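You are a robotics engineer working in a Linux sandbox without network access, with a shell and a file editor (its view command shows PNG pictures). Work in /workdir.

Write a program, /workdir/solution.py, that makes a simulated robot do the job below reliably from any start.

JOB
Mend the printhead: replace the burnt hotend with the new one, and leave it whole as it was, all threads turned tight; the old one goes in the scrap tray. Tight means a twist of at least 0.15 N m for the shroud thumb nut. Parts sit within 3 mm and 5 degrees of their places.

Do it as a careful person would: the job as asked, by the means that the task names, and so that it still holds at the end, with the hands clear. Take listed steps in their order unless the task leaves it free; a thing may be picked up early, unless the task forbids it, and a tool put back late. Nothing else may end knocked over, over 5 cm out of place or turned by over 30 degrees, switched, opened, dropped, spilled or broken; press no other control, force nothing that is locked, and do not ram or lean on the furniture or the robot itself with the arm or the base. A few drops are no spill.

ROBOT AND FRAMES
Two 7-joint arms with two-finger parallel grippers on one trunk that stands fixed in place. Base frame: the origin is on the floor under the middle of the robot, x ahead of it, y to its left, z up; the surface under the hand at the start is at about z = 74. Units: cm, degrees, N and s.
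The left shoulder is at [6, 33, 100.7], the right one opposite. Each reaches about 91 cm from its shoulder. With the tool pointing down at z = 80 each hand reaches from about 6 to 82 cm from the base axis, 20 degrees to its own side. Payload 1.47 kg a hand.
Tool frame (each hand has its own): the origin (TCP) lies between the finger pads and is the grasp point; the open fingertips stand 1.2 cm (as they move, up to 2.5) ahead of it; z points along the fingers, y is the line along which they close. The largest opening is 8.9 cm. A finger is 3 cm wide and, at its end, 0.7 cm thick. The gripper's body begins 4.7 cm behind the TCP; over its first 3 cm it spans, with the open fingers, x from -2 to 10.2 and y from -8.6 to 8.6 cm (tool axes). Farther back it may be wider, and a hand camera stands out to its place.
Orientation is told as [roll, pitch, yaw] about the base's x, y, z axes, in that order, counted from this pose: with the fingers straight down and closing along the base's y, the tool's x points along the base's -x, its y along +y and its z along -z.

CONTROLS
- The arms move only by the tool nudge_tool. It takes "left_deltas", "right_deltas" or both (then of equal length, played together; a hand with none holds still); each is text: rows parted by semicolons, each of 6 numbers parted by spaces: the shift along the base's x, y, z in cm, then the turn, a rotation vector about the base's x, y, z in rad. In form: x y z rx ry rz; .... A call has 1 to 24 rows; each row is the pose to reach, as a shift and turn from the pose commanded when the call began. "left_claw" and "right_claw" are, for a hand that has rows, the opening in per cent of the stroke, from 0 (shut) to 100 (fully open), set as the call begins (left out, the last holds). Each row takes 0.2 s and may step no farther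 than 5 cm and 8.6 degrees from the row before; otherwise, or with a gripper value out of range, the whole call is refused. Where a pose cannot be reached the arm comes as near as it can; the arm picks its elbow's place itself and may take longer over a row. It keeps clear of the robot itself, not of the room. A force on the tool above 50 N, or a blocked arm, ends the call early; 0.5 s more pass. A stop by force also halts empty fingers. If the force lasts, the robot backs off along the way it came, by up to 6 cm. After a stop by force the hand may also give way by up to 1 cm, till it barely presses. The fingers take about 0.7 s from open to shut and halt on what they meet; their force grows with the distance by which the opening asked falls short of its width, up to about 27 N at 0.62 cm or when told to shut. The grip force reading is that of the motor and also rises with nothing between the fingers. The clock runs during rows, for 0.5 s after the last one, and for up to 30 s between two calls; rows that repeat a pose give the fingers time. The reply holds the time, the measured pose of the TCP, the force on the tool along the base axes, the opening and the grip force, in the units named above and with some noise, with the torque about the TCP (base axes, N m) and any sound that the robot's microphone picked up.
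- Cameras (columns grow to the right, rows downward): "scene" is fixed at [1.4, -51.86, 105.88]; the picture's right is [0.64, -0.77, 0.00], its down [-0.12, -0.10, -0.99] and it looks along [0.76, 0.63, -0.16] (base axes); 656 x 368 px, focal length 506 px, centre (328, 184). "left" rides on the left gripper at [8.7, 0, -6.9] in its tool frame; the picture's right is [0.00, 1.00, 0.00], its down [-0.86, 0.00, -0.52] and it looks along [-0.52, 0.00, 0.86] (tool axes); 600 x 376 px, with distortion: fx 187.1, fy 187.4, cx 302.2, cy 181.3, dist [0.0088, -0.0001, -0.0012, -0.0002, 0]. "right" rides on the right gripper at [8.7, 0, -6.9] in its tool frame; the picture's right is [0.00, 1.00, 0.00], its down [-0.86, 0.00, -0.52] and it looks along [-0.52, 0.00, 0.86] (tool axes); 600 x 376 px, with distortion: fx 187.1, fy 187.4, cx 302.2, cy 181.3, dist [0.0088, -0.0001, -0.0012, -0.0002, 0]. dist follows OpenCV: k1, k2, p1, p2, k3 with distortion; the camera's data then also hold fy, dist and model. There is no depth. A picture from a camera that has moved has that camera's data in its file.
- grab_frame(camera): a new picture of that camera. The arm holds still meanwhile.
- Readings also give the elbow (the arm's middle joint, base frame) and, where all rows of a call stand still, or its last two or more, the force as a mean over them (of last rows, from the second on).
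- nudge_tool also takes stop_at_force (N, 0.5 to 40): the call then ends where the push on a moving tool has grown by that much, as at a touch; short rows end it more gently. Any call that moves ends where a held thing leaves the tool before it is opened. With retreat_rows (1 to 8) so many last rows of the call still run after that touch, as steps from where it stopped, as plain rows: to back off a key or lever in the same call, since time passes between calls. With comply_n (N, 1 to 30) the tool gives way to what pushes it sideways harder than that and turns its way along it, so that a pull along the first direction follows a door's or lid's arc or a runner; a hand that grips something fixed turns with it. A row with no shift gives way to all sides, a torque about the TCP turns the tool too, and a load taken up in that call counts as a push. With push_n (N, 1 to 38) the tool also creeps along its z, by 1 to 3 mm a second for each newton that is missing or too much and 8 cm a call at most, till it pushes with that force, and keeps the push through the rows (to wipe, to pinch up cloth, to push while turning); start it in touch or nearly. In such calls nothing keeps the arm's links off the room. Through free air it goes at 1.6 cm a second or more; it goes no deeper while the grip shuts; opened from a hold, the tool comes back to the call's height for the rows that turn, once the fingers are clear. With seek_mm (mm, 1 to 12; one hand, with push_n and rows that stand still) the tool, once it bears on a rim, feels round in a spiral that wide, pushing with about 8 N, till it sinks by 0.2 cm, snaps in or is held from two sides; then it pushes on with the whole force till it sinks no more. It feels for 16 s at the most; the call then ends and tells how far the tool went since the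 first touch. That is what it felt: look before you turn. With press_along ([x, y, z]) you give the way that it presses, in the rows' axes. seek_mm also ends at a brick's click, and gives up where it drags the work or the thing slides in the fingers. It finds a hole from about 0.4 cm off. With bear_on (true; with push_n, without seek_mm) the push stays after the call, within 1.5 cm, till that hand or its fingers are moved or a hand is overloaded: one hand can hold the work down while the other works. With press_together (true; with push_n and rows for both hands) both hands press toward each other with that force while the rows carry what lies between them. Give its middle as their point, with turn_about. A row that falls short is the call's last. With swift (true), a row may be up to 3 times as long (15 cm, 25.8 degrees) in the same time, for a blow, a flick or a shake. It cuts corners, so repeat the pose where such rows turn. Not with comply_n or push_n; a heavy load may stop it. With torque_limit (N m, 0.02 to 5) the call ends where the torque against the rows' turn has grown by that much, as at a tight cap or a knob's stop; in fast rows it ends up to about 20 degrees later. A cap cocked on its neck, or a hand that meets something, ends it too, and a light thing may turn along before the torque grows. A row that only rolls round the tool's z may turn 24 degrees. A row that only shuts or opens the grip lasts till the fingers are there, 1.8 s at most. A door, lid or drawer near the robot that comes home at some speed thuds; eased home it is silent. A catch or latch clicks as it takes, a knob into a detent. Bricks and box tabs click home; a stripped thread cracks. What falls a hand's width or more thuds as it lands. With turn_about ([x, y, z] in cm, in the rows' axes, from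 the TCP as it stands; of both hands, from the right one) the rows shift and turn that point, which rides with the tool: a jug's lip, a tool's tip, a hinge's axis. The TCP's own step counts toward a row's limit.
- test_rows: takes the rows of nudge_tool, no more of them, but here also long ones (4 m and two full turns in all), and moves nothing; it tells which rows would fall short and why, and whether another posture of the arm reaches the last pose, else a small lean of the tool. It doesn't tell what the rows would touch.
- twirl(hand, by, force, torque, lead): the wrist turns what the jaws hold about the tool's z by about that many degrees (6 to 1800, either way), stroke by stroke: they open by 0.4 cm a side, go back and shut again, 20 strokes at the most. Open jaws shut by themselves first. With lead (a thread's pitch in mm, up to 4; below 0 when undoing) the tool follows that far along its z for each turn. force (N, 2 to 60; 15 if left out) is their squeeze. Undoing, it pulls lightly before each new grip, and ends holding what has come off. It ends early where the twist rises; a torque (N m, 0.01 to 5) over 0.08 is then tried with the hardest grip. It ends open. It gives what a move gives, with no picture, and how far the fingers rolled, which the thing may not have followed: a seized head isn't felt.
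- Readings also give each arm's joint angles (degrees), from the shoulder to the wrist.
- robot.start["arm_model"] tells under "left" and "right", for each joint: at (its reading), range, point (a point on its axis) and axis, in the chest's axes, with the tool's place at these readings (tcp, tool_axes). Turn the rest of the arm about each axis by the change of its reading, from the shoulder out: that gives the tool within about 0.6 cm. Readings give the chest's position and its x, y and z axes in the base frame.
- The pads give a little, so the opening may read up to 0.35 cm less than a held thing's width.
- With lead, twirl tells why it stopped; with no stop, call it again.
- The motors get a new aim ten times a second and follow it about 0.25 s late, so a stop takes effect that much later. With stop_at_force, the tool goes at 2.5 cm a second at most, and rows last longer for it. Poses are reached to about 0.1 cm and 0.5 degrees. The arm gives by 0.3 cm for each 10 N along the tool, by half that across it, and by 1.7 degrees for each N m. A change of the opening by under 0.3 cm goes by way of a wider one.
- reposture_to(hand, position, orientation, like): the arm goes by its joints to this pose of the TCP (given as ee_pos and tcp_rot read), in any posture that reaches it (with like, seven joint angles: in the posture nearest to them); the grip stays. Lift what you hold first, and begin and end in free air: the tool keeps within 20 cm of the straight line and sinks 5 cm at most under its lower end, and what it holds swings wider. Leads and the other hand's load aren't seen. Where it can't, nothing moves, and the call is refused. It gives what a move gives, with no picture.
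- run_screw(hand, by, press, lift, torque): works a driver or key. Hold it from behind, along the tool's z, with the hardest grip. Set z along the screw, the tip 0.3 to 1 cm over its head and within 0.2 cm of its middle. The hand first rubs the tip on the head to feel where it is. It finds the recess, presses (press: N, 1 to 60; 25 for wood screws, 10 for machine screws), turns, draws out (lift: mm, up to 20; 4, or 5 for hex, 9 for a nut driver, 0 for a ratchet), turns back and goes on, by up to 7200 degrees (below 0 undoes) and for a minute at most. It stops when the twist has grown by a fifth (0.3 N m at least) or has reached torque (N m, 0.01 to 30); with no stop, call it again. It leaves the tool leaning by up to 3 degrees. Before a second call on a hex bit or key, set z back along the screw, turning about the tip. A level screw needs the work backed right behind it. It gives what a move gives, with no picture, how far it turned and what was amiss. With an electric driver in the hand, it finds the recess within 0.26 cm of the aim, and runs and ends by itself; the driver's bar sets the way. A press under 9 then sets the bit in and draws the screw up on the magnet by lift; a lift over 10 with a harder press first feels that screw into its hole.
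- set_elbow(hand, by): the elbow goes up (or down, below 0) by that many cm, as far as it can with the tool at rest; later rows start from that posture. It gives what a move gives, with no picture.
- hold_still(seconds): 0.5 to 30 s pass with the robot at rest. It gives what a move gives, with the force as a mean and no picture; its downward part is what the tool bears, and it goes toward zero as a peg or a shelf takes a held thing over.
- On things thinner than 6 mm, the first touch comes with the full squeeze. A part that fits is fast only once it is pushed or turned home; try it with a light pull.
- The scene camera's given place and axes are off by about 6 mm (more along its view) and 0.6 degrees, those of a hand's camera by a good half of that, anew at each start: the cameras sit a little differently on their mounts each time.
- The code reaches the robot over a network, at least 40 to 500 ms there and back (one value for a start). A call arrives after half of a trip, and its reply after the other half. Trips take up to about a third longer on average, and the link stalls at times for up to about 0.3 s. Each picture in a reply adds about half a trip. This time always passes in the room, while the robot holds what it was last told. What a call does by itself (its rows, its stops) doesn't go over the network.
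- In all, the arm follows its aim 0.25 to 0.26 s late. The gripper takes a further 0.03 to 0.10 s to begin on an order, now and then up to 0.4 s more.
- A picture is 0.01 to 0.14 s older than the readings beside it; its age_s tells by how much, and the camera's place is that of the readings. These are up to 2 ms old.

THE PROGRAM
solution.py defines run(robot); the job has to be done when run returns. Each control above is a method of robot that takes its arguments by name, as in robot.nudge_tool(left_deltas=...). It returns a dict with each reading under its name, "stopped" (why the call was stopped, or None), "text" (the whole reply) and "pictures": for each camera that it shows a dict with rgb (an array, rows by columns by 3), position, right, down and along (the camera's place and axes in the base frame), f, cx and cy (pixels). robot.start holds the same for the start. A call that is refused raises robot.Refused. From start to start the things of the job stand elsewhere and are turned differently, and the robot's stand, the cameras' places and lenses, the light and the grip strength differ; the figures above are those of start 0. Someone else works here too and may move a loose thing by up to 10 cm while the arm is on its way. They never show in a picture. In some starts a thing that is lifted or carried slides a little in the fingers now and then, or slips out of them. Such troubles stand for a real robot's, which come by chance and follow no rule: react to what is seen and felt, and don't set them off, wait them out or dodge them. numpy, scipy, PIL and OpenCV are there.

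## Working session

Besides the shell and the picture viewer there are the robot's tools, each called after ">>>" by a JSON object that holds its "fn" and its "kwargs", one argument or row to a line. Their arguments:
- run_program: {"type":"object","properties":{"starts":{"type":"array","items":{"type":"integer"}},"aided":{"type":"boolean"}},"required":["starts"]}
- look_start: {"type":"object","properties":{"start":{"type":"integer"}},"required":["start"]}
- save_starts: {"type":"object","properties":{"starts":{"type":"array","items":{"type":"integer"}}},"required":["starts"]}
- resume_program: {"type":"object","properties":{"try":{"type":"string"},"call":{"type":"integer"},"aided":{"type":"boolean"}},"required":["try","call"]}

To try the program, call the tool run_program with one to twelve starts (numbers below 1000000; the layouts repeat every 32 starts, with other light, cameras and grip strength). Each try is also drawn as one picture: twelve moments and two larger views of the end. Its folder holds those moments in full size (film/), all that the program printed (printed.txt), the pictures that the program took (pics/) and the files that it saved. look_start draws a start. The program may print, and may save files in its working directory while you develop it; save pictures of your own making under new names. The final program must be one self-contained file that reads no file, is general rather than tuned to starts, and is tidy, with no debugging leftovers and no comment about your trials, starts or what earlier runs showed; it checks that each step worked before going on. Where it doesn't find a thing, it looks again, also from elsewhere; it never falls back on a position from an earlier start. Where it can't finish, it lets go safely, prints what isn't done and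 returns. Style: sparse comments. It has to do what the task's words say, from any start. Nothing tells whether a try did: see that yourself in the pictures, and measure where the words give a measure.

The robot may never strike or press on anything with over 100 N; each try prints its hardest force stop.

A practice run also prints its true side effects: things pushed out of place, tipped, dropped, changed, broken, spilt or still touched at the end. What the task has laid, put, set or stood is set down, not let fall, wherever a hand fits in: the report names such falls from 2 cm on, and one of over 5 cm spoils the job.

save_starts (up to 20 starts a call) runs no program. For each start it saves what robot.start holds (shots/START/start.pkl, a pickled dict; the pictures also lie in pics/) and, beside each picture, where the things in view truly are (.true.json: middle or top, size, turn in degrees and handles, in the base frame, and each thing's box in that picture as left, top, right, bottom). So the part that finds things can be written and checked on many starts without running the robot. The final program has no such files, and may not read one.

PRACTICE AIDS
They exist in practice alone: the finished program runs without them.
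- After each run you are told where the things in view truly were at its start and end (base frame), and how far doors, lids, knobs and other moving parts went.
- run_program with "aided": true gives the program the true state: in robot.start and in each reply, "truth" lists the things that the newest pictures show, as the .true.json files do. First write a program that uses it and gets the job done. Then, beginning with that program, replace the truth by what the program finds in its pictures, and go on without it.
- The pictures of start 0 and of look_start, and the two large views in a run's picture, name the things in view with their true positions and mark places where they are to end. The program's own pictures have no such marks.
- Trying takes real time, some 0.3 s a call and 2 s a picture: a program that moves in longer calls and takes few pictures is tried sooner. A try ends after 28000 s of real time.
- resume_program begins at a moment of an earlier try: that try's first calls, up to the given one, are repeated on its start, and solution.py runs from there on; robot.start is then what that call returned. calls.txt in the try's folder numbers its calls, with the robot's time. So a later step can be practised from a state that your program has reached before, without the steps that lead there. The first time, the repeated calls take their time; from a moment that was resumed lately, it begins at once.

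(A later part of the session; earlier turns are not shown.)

>>> {"fn": "run_program", "kwargs": {
  "starts": [184,185,186,187,188,189,190,191],
  "aided": true
}}

```text
start 184: the program ran to its end; ended at 1025 s after 190 calls; force stops 0; side effects: none; picture: runs/035_start184/film.png
truly, at the start (base frame, cm): new hotend middle [59.7, -1.7, 75.1], turned -30.0 degrees; fan shroud middle [71.5, 20.5, 79.1], turned -90.0 degrees; shroud thumb nut middle [71.5, 25.3, 80.4], turned -90.0 degrees; shroud thumb nut middle [71.5, 15.7, 80.4], turned -90.0 degrees; burnt hotend middle [71.2, 20.5, 78.0], turned -90.0 degrees; scrap top [75.2, 1.4, 74.4], turned 101.0 degrees
truly, at the end (base frame, cm): new hotend middle [71.2, 20.5, 78.0], turned -90.0 degrees; fan shroud middle [71.5, 20.4, 79.1], turned -90.0 degrees; shroud thumb nut middle [71.5, 25.3, 80.4], turned 70.0 degrees; shroud thumb nut middle [71.5, 15.7, 80.4], turned -67.0 degrees; burnt hotend middle [75.4, 0.9, 75.5], turned 30.0 degrees; scrap top [75.2, 1.4, 74.4], turned 101.0 degrees
[38] Trying again: TILT.
[61] Trying again: TILT.
[188] The printhead is mended.

start 185: the program ran to its end; ended at 1180 s after 230 calls; force stops 0; side effects: none; picture: runs/035_start185/film.png
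truly, at the start (base frame, cm): new hotend middle [58.4, -4.6, 75.1], turned -65.0 degrees; fan shroud middle [71.5, 20.5, 79.1], turned -90.0 degrees; shroud thumb nut middle [71.5, 25.3, 80.4], turned -90.0 degrees; shroud thumb nut middle [71.5, 15.7, 80.4], turned -90.0 degrees; burnt hotend middle [71.2, 20.5, 78.0], turned -90.0 degrees; scrap top [77.4, -1.8, 74.4], turned -128.0 degrees; scrap tray middle [77.4, -1.8, 75.4], turned -128.0 degrees
truly, at the end (base frame, cm): new hotend middle [71.2, 20.5, 78.0], turned -90.0 degrees; fan shroud middle [71.5, 20.4, 79.1], turned -90.0 degrees; shroud thumb nut middle [71.5, 25.3, 80.4], turned 29.0 degrees; shroud thumb nut middle [71.5, 15.7, 80.4], turned -80.0 degrees; burnt hotend middle [76.2, -3.3, 75.5], turned -90.0 degrees; scrap top [77.4, -1.8, 74.4], turned -128.0 degrees
[36] Trying again: TILT.
[59] Trying again: TILT.
[120] Trying again: the new hotend slipped out of the fingers.
[193] Trying again: the thumb nut is not yet in hand.
[228] The printhead is mended.

start 186: the program ran to its end; ended at 1145 s after 199 calls; force stops 0; side effects: none; picture: runs/035_start186/film.png
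truly, at the start (base frame, cm): new hotend middle [63.7, 33.2, 75.1], turned 53.0 degrees; fan shroud middle [71.5, 20.5, 79.1], turned -90.0 degrees; shroud thumb nut middle [71.5, 25.3, 80.4], turned -90.0 degrees; shroud thumb nut middle [71.5, 15.7, 80.4], turned -90.0 degrees; burnt hotend middle [71.2, 20.5, 78.0], turned -90.0 degrees; scrap top [63.6, 1.6, 74.4], turned 153.0 degrees; scrap tray middle [63.6, 1.6, 75.4], turned 153.0 degrees; stepper driver module middle [49.2, 70.0, 75.9], turned -90.0 degrees; stepper driver module middle [53.4, 70.0, 75.9], turned 90.0 degrees
truly, at the end (base frame, cm): new hotend middle [71.2, 20.5, 78.0], turned -90.0 degrees; fan shroud middle [71.5, 20.4, 79.1], turned -90.0 degrees; shroud thumb nut middle [71.5, 25.3, 80.4], turned 68.0 degrees; shroud thumb nut middle [71.5, 15.7, 80.4], turned -14.0 degrees; burnt hotend middle [63.3, 1.8, 75.5], turned -120.0 degrees; scrap top [63.6, 1.6, 74.4], turned 153.0 degrees
[35] Trying again: TILT.
[58] Trying again: TILT.
[159] Trying again: the thumb nut is not yet in hand.
[197] The printhead is mended.

start 187: the program ran to its end; ended at 1082 s after 217 calls; force stops 0; side effects: none; picture: runs/035_start187/film.png
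truly, at the start (base frame, cm): new hotend middle [65.0, 24.8, 75.1], turned 12.0 degrees; fan shroud middle [66.5, 10.5, 79.1], turned -90.0 degrees; shroud thumb nut middle [66.5, 15.3, 80.4], turned -90.0 degrees; shroud thumb nut middle [66.5, 5.7, 80.4], turned -90.0 degrees; burnt hotend middle [66.2, 10.5, 78.0], turned -90.0 degrees; scrap top [75.8, -13.9, 74.4], turned -119.0 degrees; scrap tray middle [75.8, -13.9, 75.4], turned -119.0 degrees
truly, at the end (base frame, cm): new hotend middle [66.2, 10.5, 78.0], turned -90.0 degrees; fan shroud middle [66.5, 10.4, 79.1], turned -90.0 degrees; shroud thumb nut middle [66.5, 15.3, 80.4], turned -68.0 degrees; shroud thumb nut middle [66.5, 5.7, 80.4], turned -56.0 degrees; burnt hotend middle [75.8, -13.7, 75.5], turned -120.0 degrees; scrap top [75.8, -13.9, 74.4], turned -119.0 degrees
[38] Trying again: TILT.
[61] Trying again: TILT.
[215] The printhead is mended.

start 188: the program ran to its end; ended at 1009 s after 192 calls; force stops 0; side effects: none; picture: runs/035_start188/film.png
truly, at the start (base frame, cm): new hotend middle [56.6, 4.9, 75.1], turned -137.0 degrees; fan shroud middle [66.5, 15.5, 79.1], turned -90.0 degrees; shroud thumb nut middle [66.5, 20.3, 80.4], turned -90.0 degrees; shroud thumb nut middle [66.5, 10.7, 80.4], turned -90.0 degrees; burnt hotend middle [66.2, 15.5, 78.0], turned -90.0 degrees; scrap top [69.7, -7.6, 74.4], turned -91.0 degrees
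truly, at the end (base frame, cm): new hotend middle [66.2, 15.6, 78.0], turned -91.0 degrees; fan shroud middle [66.5, 15.4, 79.1], turned -90.0 degrees; shroud thumb nut middle [66.5, 20.3, 80.4], turned 74.0 degrees; shroud thumb nut middle [66.5, 10.7, 80.4], turned -91.0 degrees; burnt hotend middle [69.5, -7.6, 75.5], turned -90.0 degrees; scrap top [69.7, -7.6, 74.4], turned -91.0 degrees
[37] Trying again: TILT.
[63] Trying again: TILT.
[190] The printhead is mended.

start 189: the program ran to its end; ended at 1075 s after 192 calls; force stops 0; side effects: none; picture: runs/035_start189/film.png
truly, at the start (base frame, cm): new hotend middle [49.0, -14.3, 75.1], turned -179.0 degrees; fan shroud middle [66.5, 5.5, 79.1], turned -90.0 degrees; shroud thumb nut middle [66.5, 10.3, 80.4], turned -90.0 degrees; shroud thumb nut middle [66.5, 0.7, 80.4], turned -90.0 degrees; burnt hotend middle [66.2, 5.5, 78.0], turned -90.0 degrees; scrap top [61.4, -11.5, 74.4], turned 82.0 degrees; scrap tray middle [61.4, -11.5, 75.4], turned 82.0 degrees
truly, at the end (base frame, cm): new hotend middle [66.2, 5.5, 78.0], turned -90.0 degrees; fan shroud middle [66.5, 5.4, 79.1], turned -90.0 degrees; shroud thumb nut middle [66.5, 10.3, 80.4], turned 86.0 degrees; shroud thumb nut middle [66.5, 0.7, 80.4], turned -31.0 degrees; burnt hotend middle [60.9, -11.6, 75.5], turned -90.0 degrees; scrap top [61.4, -11.5, 74.4], turned 82.0 degrees; stepper driver module middle [44.2, 55.0, 75.9], turned -90.0 degrees; stepper driver module middle [48.4, 55.0, 75.9], turned 90.0 degrees; stepper driver module middle [44.2, 59.5, 75.9], turned 90.0 degrees; stepper driver module middle [48.4, 59.5, 75.9], turned -90.0 degrees; scrap tray middle [61.4, -11.5, 75.4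], turned 82.0 degrees; bed relay middle [52.6, 59.5, 76.0], turned -90.0 degrees; stepper driver module middle [44.2, 64.0, 75.9], turned -90.0 degrees; terminal plug middle [56.8, 59.5, 75.8], turned -90.0 degrees
[35] Trying again: TILT.
[57] Trying again: TILT.
[154] Trying again: the thumb nut is not yet in hand.
[189] The printhead is mended.

start 190: the program ran to its end; ended at 1114 s after 235 calls; force stops 0; side effects: none; picture: runs/035_start190/film.png
truly, at the start (base frame, cm): new hotend middle [63.8, 33.5, 75.1], turned 50.0 degrees; fan shroud middle [66.5, 20.5, 79.1], turned -90.0 degrees; shroud thumb nut middle [66.5, 25.3, 80.4], turned -90.0 degrees; shroud thumb nut middle [66.5, 15.7, 80.4], turned -90.0 degrees; burnt hotend middle [66.2, 20.5, 78.0], turned -90.0 degrees; scrap top [78.9, -2.8, 74.4], turned -70.0 degrees; stepper driver module middle [48.4, 70.0, 75.9], turned 90.0 degrees; stepper driver module middle [44.2, 70.0, 75.9], turned -90.0 degrees; flat fuse middle [52.6, 70.0, 75.7], turned -90.0 degrees; scrap tray middle [78.9, -2.8, 75.4], turned -70.0 degrees
truly, at the end (base frame, cm): new hotend middle [66.2, 20.6, 78.0], turned -90.0 degrees; fan shroud middle [66.5, 20.4, 79.1], turned -90.0 degrees; shroud thumb nut middle [66.5, 25.3, 80.4], turned -63.0 degrees; shroud thumb nut middle [66.5, 15.7, 80.4], turned -56.0 degrees; burnt hotend middle [79.1, -3.1, 75.5], turned 45.0 degrees; scrap top [78.9, -2.8, 74.4], turned -70.0 degrees; bed carriage middle [58.0, -57.5, 74.9], turned -88.0 degrees
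[35] Trying again: TILT.
[62] Trying again: TILT.
[197] Trying again: the thumb nut is not yet in hand.
[233] The printhead is mended.

start 191: the program ran to its end; ended at 1134 s after 241 calls; force stops 0; side effects: none; picture: runs/035_start191/film.png
truly, at the start (base frame, cm): new hotend middle [74.7, 5.3, 75.1], turned 146.0 degrees; fan shroud middle [66.5, 5.5, 79.1], turned -90.0 degrees; shroud thumb nut middle [66.5, 10.3, 80.4], turned -90.0 degrees; shroud thumb nut middle [66.5, 0.7, 80.4], turned -90.0 degrees; burnt hotend middle [66.2, 5.5, 78.0], turned -90.0 degrees; scrap top [57.5, -17.2, 74.4], turned -76.0 degrees; stepper driver module middle [48.4, 55.0, 75.9], turned 90.0 degrees; scrap tray middle [57.5, -17.2, 75.4], turned -76.0 degrees; stepper driver module middle [44.2, 55.0, 75.9], turned -90.0 degrees; flat fuse middle [52.6, 55.0, 75.7], turned -90.0 degrees; stepper driver module middle [44.2, 59.5, 75.9], turned 90.0 degrees; stepper driver module middle [48.4, 59.5, 75.9], turned -90.0 degrees; bed relay middle [52.6, 59.5, 76.0], turned -90.0 degrees; terminal plug middle [56.8, 59.5, 75.8], turned -90.0 degrees
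truly, at the end (base frame, cm): new hotend middle [66.2, 5.6, 78.0], turned -90.0 degrees; fan shroud middle [66.5, 5.4, 79.1], turned -90.0 degrees; shroud thumb nut middle [66.5, 10.3, 80.4], turned 108.0 degrees; shroud thumb nut middle [66.5, 0.7, 80.4], turned -55.0 degrees; burnt hotend middle [57.2, -17.1, 75.5], turned -90.0 degrees; scrap top [57.5, -17.2, 74.4], turned -76.0 degrees; scrap tray middle [57.5, -17.2, 75.4], turned -76.0 degrees; stepper driver module middle [44.2, 55.0, 75.9], turned -90.0 degrees; stepper driver module middle [48.4, 55.0, 75.9], turned 90.0 degrees; bed relay middle [52.6, 59.5, 76.0], turned -90.0 degrees
[45] Trying again: TILT.
[71] Trying again: TILT.
[189] Trying again: the thumb nut is not yet in hand.
[238] The printhead is mended.
```

```bash
cd /workdir && ls && cp -r src src_v6 && wc -l src/*
```

```text
allbench.py
ba0.py
build.py
cal0.npy
col.py
dev.py
discbench.py
ed.py
exp1.py
exp10.py
exp11.py
exp12.py
exp2.py
exp3.py
exp4.py
exp5.py
exp6.py
exp7.py
exp8.py
exp9.py
hooks.py
lay.pkl
lg.sh
lib0.py
look.py
mklay.py
mock.py
mock2.py
mont.py
nutbench.py
pics
runs
shots
solution.py
src
src_v1
src_v2
src_v3
src_v4
src_v5
start0
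summ.py
sv.py
t1.py
t2.py
t3.py
t4.py
t_ba.py
v
vis0.py
x_burnt.py
x_drop.py
x_tilt.py
  108 src/a_head.py
  161 src/b_view.py
  125 src/c_fit.py
  167 src/d_hand.py
  288 src/e_scene.py
  367 src/f_handling.py
  262 src/g_job.py
 1478 total
```

```bash
cd /workdir && cat src/a_head.py src/b_view.py src/c_fit.py
```

```text
"""Replace the printhead's burnt hotend: take the head apart, swap the hotend, put it together again."""
from collections import namedtuple
from contextlib import suppress
from functools import lru_cache
from itertools import combinations, islice, permutations, product

import cv2
import numpy as np
from scipy.optimize import least_squares
from scipy.spatial.transform import Rotation

BENCH = 74.0
UP = np.array([0.0, 0.0, 1.0])
TOOL_DOWN = np.diag([-1.0, 1.0, -1.0])
HOME_JOINTS = [6, -35, 0, 140, 0, 73, -144]
EMPTY = 0.9  # fingers that shut closer than this hold nothing

# Heights over the bench and sizes of the printhead, cm.
STUD_SPAN = 4.8
STUD_TOP = 6.55
EAR_TOP = 5.5
HOTEND_AXIS = 4.0
THREAD_LENGTH = 0.48
THREAD_PITCH_MM = 0.8
THREAD_DEGREES = 2160
TIGHT = 0.22
TRAY_FLOOR = 0.4
CARD_LEAN = 28
CARD_WIDTH = 42.0


class Trouble(Exception):
    """A step did not work out, and may be tried again."""


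class FallsShort(Trouble):
    """An arm does not get to where it is sent."""


class GiveUp(Exception):
    """The job cannot be finished."""


class Pose(namedtuple("Pose", "p R")):
    def apply(self, points):
        return self.p + np.asarray(points, float) @ self.R.T

    def local(self, points):
        return (np.asarray(points, float) - self.p) @ self.R

    def times(self, other):
        return Pose(self.apply(other.p), self.R @ other.R)

    def inverse(self):
        return Pose(-self.R.T @ self.p, self.R.T)

    def shifted(self, by):
        return Pose(self.p + np.asarray(by, float), self.R)


def turn(axis, degrees):
    return Rotation.from_euler(axis, degrees, degrees=True).as_matrix()


def angle_between(a, b):
    return np.degrees(Rotation.from_matrix(a @ b.T).magnitude())


def heading(vector):
    return np.degrees(np.arctan2(vector[1], vector[0]))


def wrap(degrees):
    return (degrees + 180) % 360 - 180


def unit(vector):
    return vector / max(np.linalg.norm(vector), 1e-9)


def flat_distance(a, b):
    return np.linalg.norm(np.asarray(a)[..., :2] - np.asarray(b)[..., :2], axis=-1)


def ramp(value, low, high):
    return np.clip((value - low) / (high - low), 0, 1)


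def grid(*axes):
    return np.stack(np.meshgrid(*axes, indexing="ij"), -1)


def box(xs, ys, zs):
    return grid(xs, ys, zs).reshape(-1, 3).astype(float)


def filled(xs, ys, zs, spacing=0.8):
    return grid(*(np.linspace(a, b, int(abs(b - a) / spacing) + 2) for a, b in (xs, ys, zs))).reshape(-1, 3)


def tool_axes(yaw, pitch=0.0):
    return turn("z", yaw) @ turn("y", pitch) @ TOOL_DOWN


def fingertip_reach(width):
    return np.interp(width, [0, 1.9, 3.1, 4.4, 6.2, 8.85], [2.45, 2.52, 2.5, 2.36, 2.07, 1.22])


# ---------------------------------------------------------------- pictures

SPOKES = np.array([turn("z", angle)[:, 0] for angle in np.arange(0, 360, 11.25)])


class View:
    """A hand camera's picture, with its geometry and soft masks of the job's colours."""

    def __init__(self, picture, mount, width):
        self.data = picture
        self.mount = mount
        self.width = width
        self.rgb = np.asarray(picture["rgb"], np.float32)
        u, _, v = np.linalg.svd(np.array([picture["right"], picture["down"], picture["along"]], float).T)
        self.nominal = Pose(np.array(picture["position"], float), u @ v)
        self.focal = np.array([picture["f"], picture.get("fy", picture["f"])], float)
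        self.centre = np.array([picture["cx"], picture["cy"]], float)
        self.dist = np.array(picture.get("dist", np.zeros(5)), float)
        self.size = np.array(self.rgb.shape[1::-1])
        self.masks = self._colours()

    def camera(self, mount=None):
        mount = self.mount if mount is None else mount
        return self.nominal.times(Pose(mount[:3], Rotation.from_rotvec(mount[3:6]).as_matrix()))

    def tool(self):
        axes = np.array([[0, -0.8568, -0.5157], [1, 0, 0], [0, -0.5157, 0.8568]])
        return self.nominal.times(Pose(np.array([8.7, 0, -6.9]), axes).inverse())

    def project(self, points, camera=None):
        q = (camera or self.camera()).local(points)
        depth = np.maximum(q[..., 2], 0.05)
        x, y = q[..., 0] / depth, q[..., 1] / depth
        k1, k2, p1, p2, _ = self.dist
        r = np.minimum(x * x + y * y, 6)
        gain = 1 + r * (k1 + r * k2)
        bent = np.stack([x * gain + 2 * p1 * x * y + p2 * (r + 2 * x * x),
                         y * gain + p1 * (r + 2 * y * y) + 2 * p2 * x * y], -1)
        return np.clip(bent * self.focal + self.centre, -5000, 5000)

    def ray(self, pixel):
        plain = cv2.undistortPoints(((np.asarray(pixel, float) - self.centre) / self.focal).reshape(1, 1, 2),
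                                    np.eye(3), self.dist).ravel()
        return unit(self.camera().R @ [plain[0], plain[1], 1])

    def on_plane(self, pixel, z):
        origin, ray = self.camera().p, self.ray(pixel)
        return origin + ray * (z - origin[2]) / min(ray[2], -1e-3)

    def sample(self, image, points):
        pixels = self.project(points).astype(np.float32)
        if pixels.ndim == 2:
            return cv2.remap(image, pixels[None, :, 0], pixels[None, :, 1], cv2.INTER_LINEAR)[0]
        return cv2.remap(image, pixels[..., 0], pixels[..., 1], cv2.INTER_LINEAR)

    def covered(self, solids):
        """1 where any of some convex solids, given by their corners, would show."""
        mask = np.zeros(self.rgb.shape[:2], np.float32)
        for corners in solids:
            cv2.fillConvexPoly(mask, cv2.convexHull(self.project(corners).astype(np.int32)), 1)
        return mask

    def hide(self, solids):
        shown = 1 - cv2.dilate(self.covered(solids), np.ones((5, 5)))
        self.masks.update({name: mask * shown for name, mask in self.masks.items() if name != "light"})

    def _open_pixels(self):
        """1 where the hand's own fingers and body do not hide the scene."""
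        tip, half = fingertip_reach(self.width), self.width / 2
        solids = [box((-2, 2), (-5.5, 5.5), (-7, -4.2))]
        for side in (-1, 1):
            solids.append(box((-1.6, 1.6), (side * (half - 0.08), side * (half + 0.85)), (tip - 5.5, tip + 0.1)))
            solids.append(box((-1.6, 1.6), (side * half, side * (half + 1.4)), (tip - 5.5, tip - 1.8)))
            solids.append(np.vstack([box((-1.9, 1.9), (side * half, side * (half + 2.2)), (tip - 5.5, tip - 4.2)),
                                     box((-1.9, 1.9), (side * 1.5, side * 7), (-7, -6))]))
        return 1 - self.covered(map(self.tool().apply, solids))

    def _colours(self):
        smooth = cv2.GaussianBlur(self.rgb, (0, 0), 0.6) + 4
        red, green, blue = np.log(smooth).transpose(2, 0, 1)
        chroma = np.dstack([red - green, blue - green, np.log(smooth.mean(-1))])
        clear = self._open_pixels()
        spots = grid(np.arange(44, 80, 0.7), np.arange(-22, 36, 0.7), [BENCH])[:, :, 0]
        found = self.sample(chroma, spots)[self.sample(clear, spots) > 0.9]
        found = found[(abs(found[:, 0] - 0.28) < 0.22) & (abs(found[:, 1] + 0.33) < 0.27)]
        bench = np.median(found, 0) if len(found) > 50 else np.array([0.24, -0.29, np.median(chroma[..., 2])])
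        u, v, light = (chroma - bench.astype(np.float32)).transpose(2, 0, 1)
        lit = ramp(smooth.max(-1), 16, 24)
        warm = u + 0.3 * v
        plain = np.hypot(u + 0.24, v - 0.29)
        hue = np.expm1(v - 0.29) / np.maximum(np.expm1(u + 0.24), 0.05)
        masks = {
            "green": ramp(np.minimum(-u - 0.2, 0.2 - v + 0.5 * (-u - 0.4)), 0.03, 0.2) * lit,
            "blue": ramp(np.minimum(v - 0.38, -u - 0.15), 0.03, 0.2) * lit,
            "red": ramp(u, 0.1, 0.4) * ramp(hue, -0.62, -0.45) * lit,
            "orange": ramp(warm, 0.05, 0.15) * ramp(-hue, 0.4, 0.55) * lit,
            "yellow": ramp(-v - 1.2 * u, 0.25, 0.4) * ramp(-abs(u), -0.3, -0.2) * lit,
            "white": ramp(-plain, -0.25, -0.17) * ramp(light, -0.35, 0.05),
            "grey": np.maximum(ramp(-light, 0.1, 0.45) * ramp(-plain, -0.3, -0.2),
                               ramp(-light, 0.9, 1.2) * ramp(-plain, -0.75, -0.6)),
            "bench": ramp(-abs(warm), -0.12, -0.08) * ramp(-abs(v + 0.08), -0.36, -0.28) * ramp(light, -1.0, -0.8),
        }
        # The tray tints what lies in it, so there anything that is not yellow counts as grey.
        tray = cv2.morphologyEx(masks["yellow"] * clear, cv2.MORPH_OPEN, np.ones((3, 3)))
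        tray = np.maximum(cv2.morphologyEx(tray, cv2.MORPH_CLOSE, np.ones((45, 45))), masks["yellow"])
        grey = np.maximum(masks["grey"], (tray - masks["yellow"]) * ramp(-light, 0, 0.3))
        masks["grey"] = cv2.morphologyEx(grey * clear, cv2.MORPH_CLOSE, np.ones((5, 5)))
        masks["yellow"] = tray
        masks = {name: mask.astype(np.float32) * clear for name, mask in masks.items()}
        masks["clear"] = clear
        masks["light"] = light
        return masks

    def blobs(self, colour, least):
        """(pixel, area) of each patch of a colour that has at least so many pixels."""
        mask = cv2.morphologyEx((self.masks[colour] > 0.5).astype(np.uint8), cv2.MORPH_CLOSE, np.ones((3, 3)))
        count, _, stats, middles = cv2.connectedComponentsWithStats(mask)
        return [(middles[i], stats[i, cv2.CC_STAT_AREA]) for i in range(1, count) if stats[i, cv2.CC_STAT_AREA] >= least]

    def stripes(self, plane):
        """Strength and direction (as a doubled angle) of fine stripes that fill patches of a grid of points."""
        light = self.sample(self.masks["light"], plane)
        dx, dy = np.gradient(light - cv2.GaussianBlur(light, (0, 0), 1))
        field = cv2.GaussianBlur(np.dstack([dx * dx - dy * dy, 2 * dx * dy]), (0, 0), 2)
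        size = np.linalg.norm(field, axis=2) + 1e-12
        shown = self.sample(self.masks["clear"] * (self.masks["red"] < 0.5), plane)
        return field * (cv2.erode(size ** 0.25 * shown, np.ones((17, 17)), borderValue=0) / size)[..., None]

    def disc(self, guess, kind):
        """Pixel of the middle of the fan's hub or of a nut's insert near a guessed place, or None."""
        if kind == "hub":
            middle = self._circle(self.rgb.mean(-1), guess, 0.78)
            bright = middle is not None and self.sample(self.masks["light"], middle + SPOKES * 0.4).mean() > -0.6
            return self.project(middle) if bright else None
        # The insert is redder than the knob, or in a glare just brighter.
        for weights in ((2, -1, -1), (1, 0, 0)):
            middle = self._circle(self.rgb @ np.float32(weights), guess, 0.43)
            if middle is not None:
                return self.project(middle)
        return None

    def _circle(self, image, guess, radius):
        radii = radius + np.arange(-0.28, 0.29, 0.01)
        middle = np.array(guess, float)
        for _ in range(5):
            profiles = cv2.GaussianBlur(self.sample(image, middle + SPOKES[:, None] * radii[:, None]), (21, 1), 4)
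            edge = radii[np.gradient(profiles, axis=1).argmin(1)]
            circle = least_squares(lambda x: (SPOKES + UP) @ x - edge, [0, 0, radius], loss="cauchy", f_scale=0.03)
            middle[:2] += circle.x[:2]
        on_circle = (abs(circle.fun) < 0.06) * self.sample(self.masks["clear"], middle + SPOKES * radius)
        return middle if on_circle.mean() > 0.78 and abs(circle.x[2] - radius) < 0.1 else None


def triangulate(sights):
    """The point nearest to the rays of (view, pixel) pairs, and its worst distance from them."""
    origins = [view.camera().p for view, _ in sights]
    across = [np.eye(3) - np.outer(ray, ray) for ray in (view.ray(pixel) for view, pixel in sights)]
    point = np.linalg.lstsq(np.vstack(across), np.concatenate([a @ o for a, o in zip(across, origins)]), rcond=None)[0]
    return point, max(np.linalg.norm(a @ (point - o)) for a, o in zip(across, origins))




# ---------------------------------------------------------------- shapes

def cylinder(radius, low, high, axis=2, at=(0, 0)):
    angles = np.arange(14) * np.pi / 7
    points = [(at[0] + radius * np.cos(a), at[1] + radius * np.sin(a), h) for a in angles for h in (low, high)]
    return np.roll(points, axis - 2, axis=1)


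class Shape:
    """Convex, coloured pieces stacked along one axis. Rests are its ways of lying: turns about its y."""

    def __init__(self, axis, pieces, rests=(0,)):
        self.axis = axis
        self.pieces = pieces
        self.rests = rests
        self.colours = list(dict.fromkeys(colour for colour, _ in pieces if colour))
        self.corners = np.vstack([points for _, points in pieces])
        self.boxes = [(points.min(0), points.max(0)) for _, points in pieces if np.ptp(points, axis=0).all()]
        self.points = np.vstack([filled(*zip(low, high)) for low, high in self.boxes])
        self.area = np.prod(np.ptp(self.corners, axis=0)[:2])

    def on_bench(self, point, axes):
        return Pose(np.array([point[0], point[1], BENCH - (self.corners @ axes.T)[:, 2].min()]), axes)

    def lying(self, point, yaw, rest=0):
        return self.on_bench(point, turn("z", yaw) @ turn("y", -rest))

    def yaws(self, rest):
        """Headings worth trying for a way of lying."""
        return [0] if self is NUT and rest % 180 == 0 else range(0, 360, 45)

    def draw(self, view, pose, pixels, softness, grow):
        camera = view.camera()
        eye = pose.local(camera.p)[self.axis]
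        layers = np.zeros((len(self.colours), len(pixels)))
        for colour, points in sorted(self.pieces, key=lambda piece: -self._gap(piece[1], eye)):
            corners = view.project(pose.apply(points), camera)
            outline = corners[cv2.convexHull(corners.astype(np.float32), returnPoints=False).ravel()]
            edges = np.roll(outline, -1, 0) - outline
            normals = edges[:, ::-1] * [1, -1] / (np.linalg.norm(edges, axis=1)[:, None] + 1e-9)
            outside = (normals @ pixels.T - (normals * outline).sum(1)[:, None]).max(0) - (grow if colour else 0)
            cover = 0.5 - 0.5 * np.tanh(0.85 * outside / softness)
            layers *= 1 - cover
            if colour:
                layers[self.colours.index(colour)] += cover
        return layers

    def _gap(self, points, eye):
        along = points[:, self.axis]
        return max(along.min() - eye, eye - along.max(), 0)


def hotend_shape(fins, block):
    return Shape(0, [(None, cylinder(0.3, -3.5, -2.85, 0)), (block, box((-2.85, -1.7), (-0.8, 0.8), (-0.8, 0.8))),
                     (fins, box((-1.4, 1.4), (-1.1, 1.1), (-1.1, 1.1))), (fins, cylinder(0.55, 1.4, 2.15, 0)),
                     (fins, cylinder(0.8, 2.15, 2.55, 0))])


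NEW_HOTEND = hotend_shape("red", "blue")
BURNT_HOTEND = hotend_shape("grey", "grey")
NUT = Shape(2, [("green", cylinder(0.62, -0.85, -0.4)), ("green", cylinder(1.08, -0.4, 0.85)),
                (None, cylinder(0.43, 0.85, 0.85)), (None, cylinder(0.3, -0.85, -0.85))], (0, 45, 90, 180))
SHROUD = Shape(2, [("orange", box((-2.3, 2.3), (-2.3, -2.0), (-1.4, 0.1))),
                   ("orange", box((-2.3, 2.3), (2.0, 2.3), (-1.4, 0.1))),
                   ("orange", box((-2.3, 2.3), (-2.3, 2.3), (0.1, 0.4))),
                   ("orange", box((-0.88, 0.88), (-5.7, 5.7), (0.1, 0.4))),
                   (None, cylinder(1.8, 0.09, 0.09)), (None, box((-2, 2), (-2, 2), (0.4, 1.4)))], (0, 90, 180))
TRAY = Shape(2, [("yellow", box((-6.4, 6.4), (-4.9, 4.9), (-1.4, 1.4)))])


class Outline:
    """What a picture shows of a shape's colours round the place where it is expected."""

    def __init__(self, shape, view, pose, blur):
        self.shape, self.view = shape, view
        self.softness = np.hypot(blur, 0.6)
        corners = view.project(pose.apply(shape.corners))
        margin = 4 + 3.5 * blur
        low = np.clip(corners.min(0) - margin, 0, view.size - 1).astype(int)
        high = np.clip(corners.max(0) + margin, 0, view.size - 1).astype(int) + 1
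        step = max(1, round(np.sqrt(np.prod(high - low) / 3000) * (1 + 0.2 * blur)))
        self.pixels = grid(np.arange(low[0], high[0], step), np.arange(low[1], high[1], step)).reshape(-1, 2)
        at = self.pixels[:, 1], self.pixels[:, 0]
        clear = cv2.GaussianBlur(view.masks["clear"], (0, 0), blur)[at]
        self.seen = np.array([cv2.GaussianBlur(view.masks[c], (0, 0), blur)[at] for c in shape.colours])
        self.seen /= np.maximum(clear, 0.05)
        # Where neither the bench nor the shape shows, something else may be hiding it.
        known = cv2.dilate(sum(view.masks[c] for c in ["bench"] + shape.colours), np.ones((3, 3)))[at]
        self.weight = view.masks["clear"][at] * (0.4 + 0.6 * ramp(known, 0.2, 0.6))
        self.scale = 12 * step * np.sqrt(self.softness / (np.ptp(corners, axis=0).sum() + 1))

    def misfit(self, pose, slip, grow):
        drawn = self.shape.draw(self.view, pose, self.pixels + slip, self.softness, grow)
        return ((drawn - self.seen) * self.weight * self.scale).ravel()

    def overlap(self, pose, slip):
        drawn = self.shape.draw(self.view, pose, self.pixels + slip, self.softness, 0.3)
        weight = self.weight * np.where(drawn.sum(0) > 0.02, 1, 0.5)
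        return (np.minimum(drawn, self.seen) * weight).sum() / ((np.maximum(drawn, self.seen) * weight).sum() + 10)


def fit(shape, views, start, spread, axes=np.eye(3), blurs=(2.5, 0.8), slack=0.0):
    """The pose near start that matches the views best, and how well (0 to 1).

    spread: how far it may be expected to be off, along the axes in cm and about them in degrees.
    slack: by how many pixels the camera's aim may be off, alike in all views.
    """
    spread = np.r_[spread, slack, slack]
    free = spread > 0

    def posed(values):
        change = np.zeros(8)
        change[free] = values[1:] * spread[free]
        spin = Rotation.from_rotvec(axes @ np.radians(change[3:6])).as_matrix()
        return Pose(start.p + axes @ change[:3], spin @ start.R), change[6:]

    values = np.zeros(1 + free.sum())
    for blur in blurs:
        outlines = [Outline(shape, view, posed(values)[0], blur) for view in views]
        values = least_squares(
            lambda x: np.concatenate([o.misfit(*posed(x), 0.3 + 0.6 * x[0]) for o in outlines] + [x]),
            values, x_scale="jac", ftol=2e-3, max_nfev=12).x
    return posed(values)[0], np.mean([outline.overlap(*posed(values)) for outline in outlines])
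```

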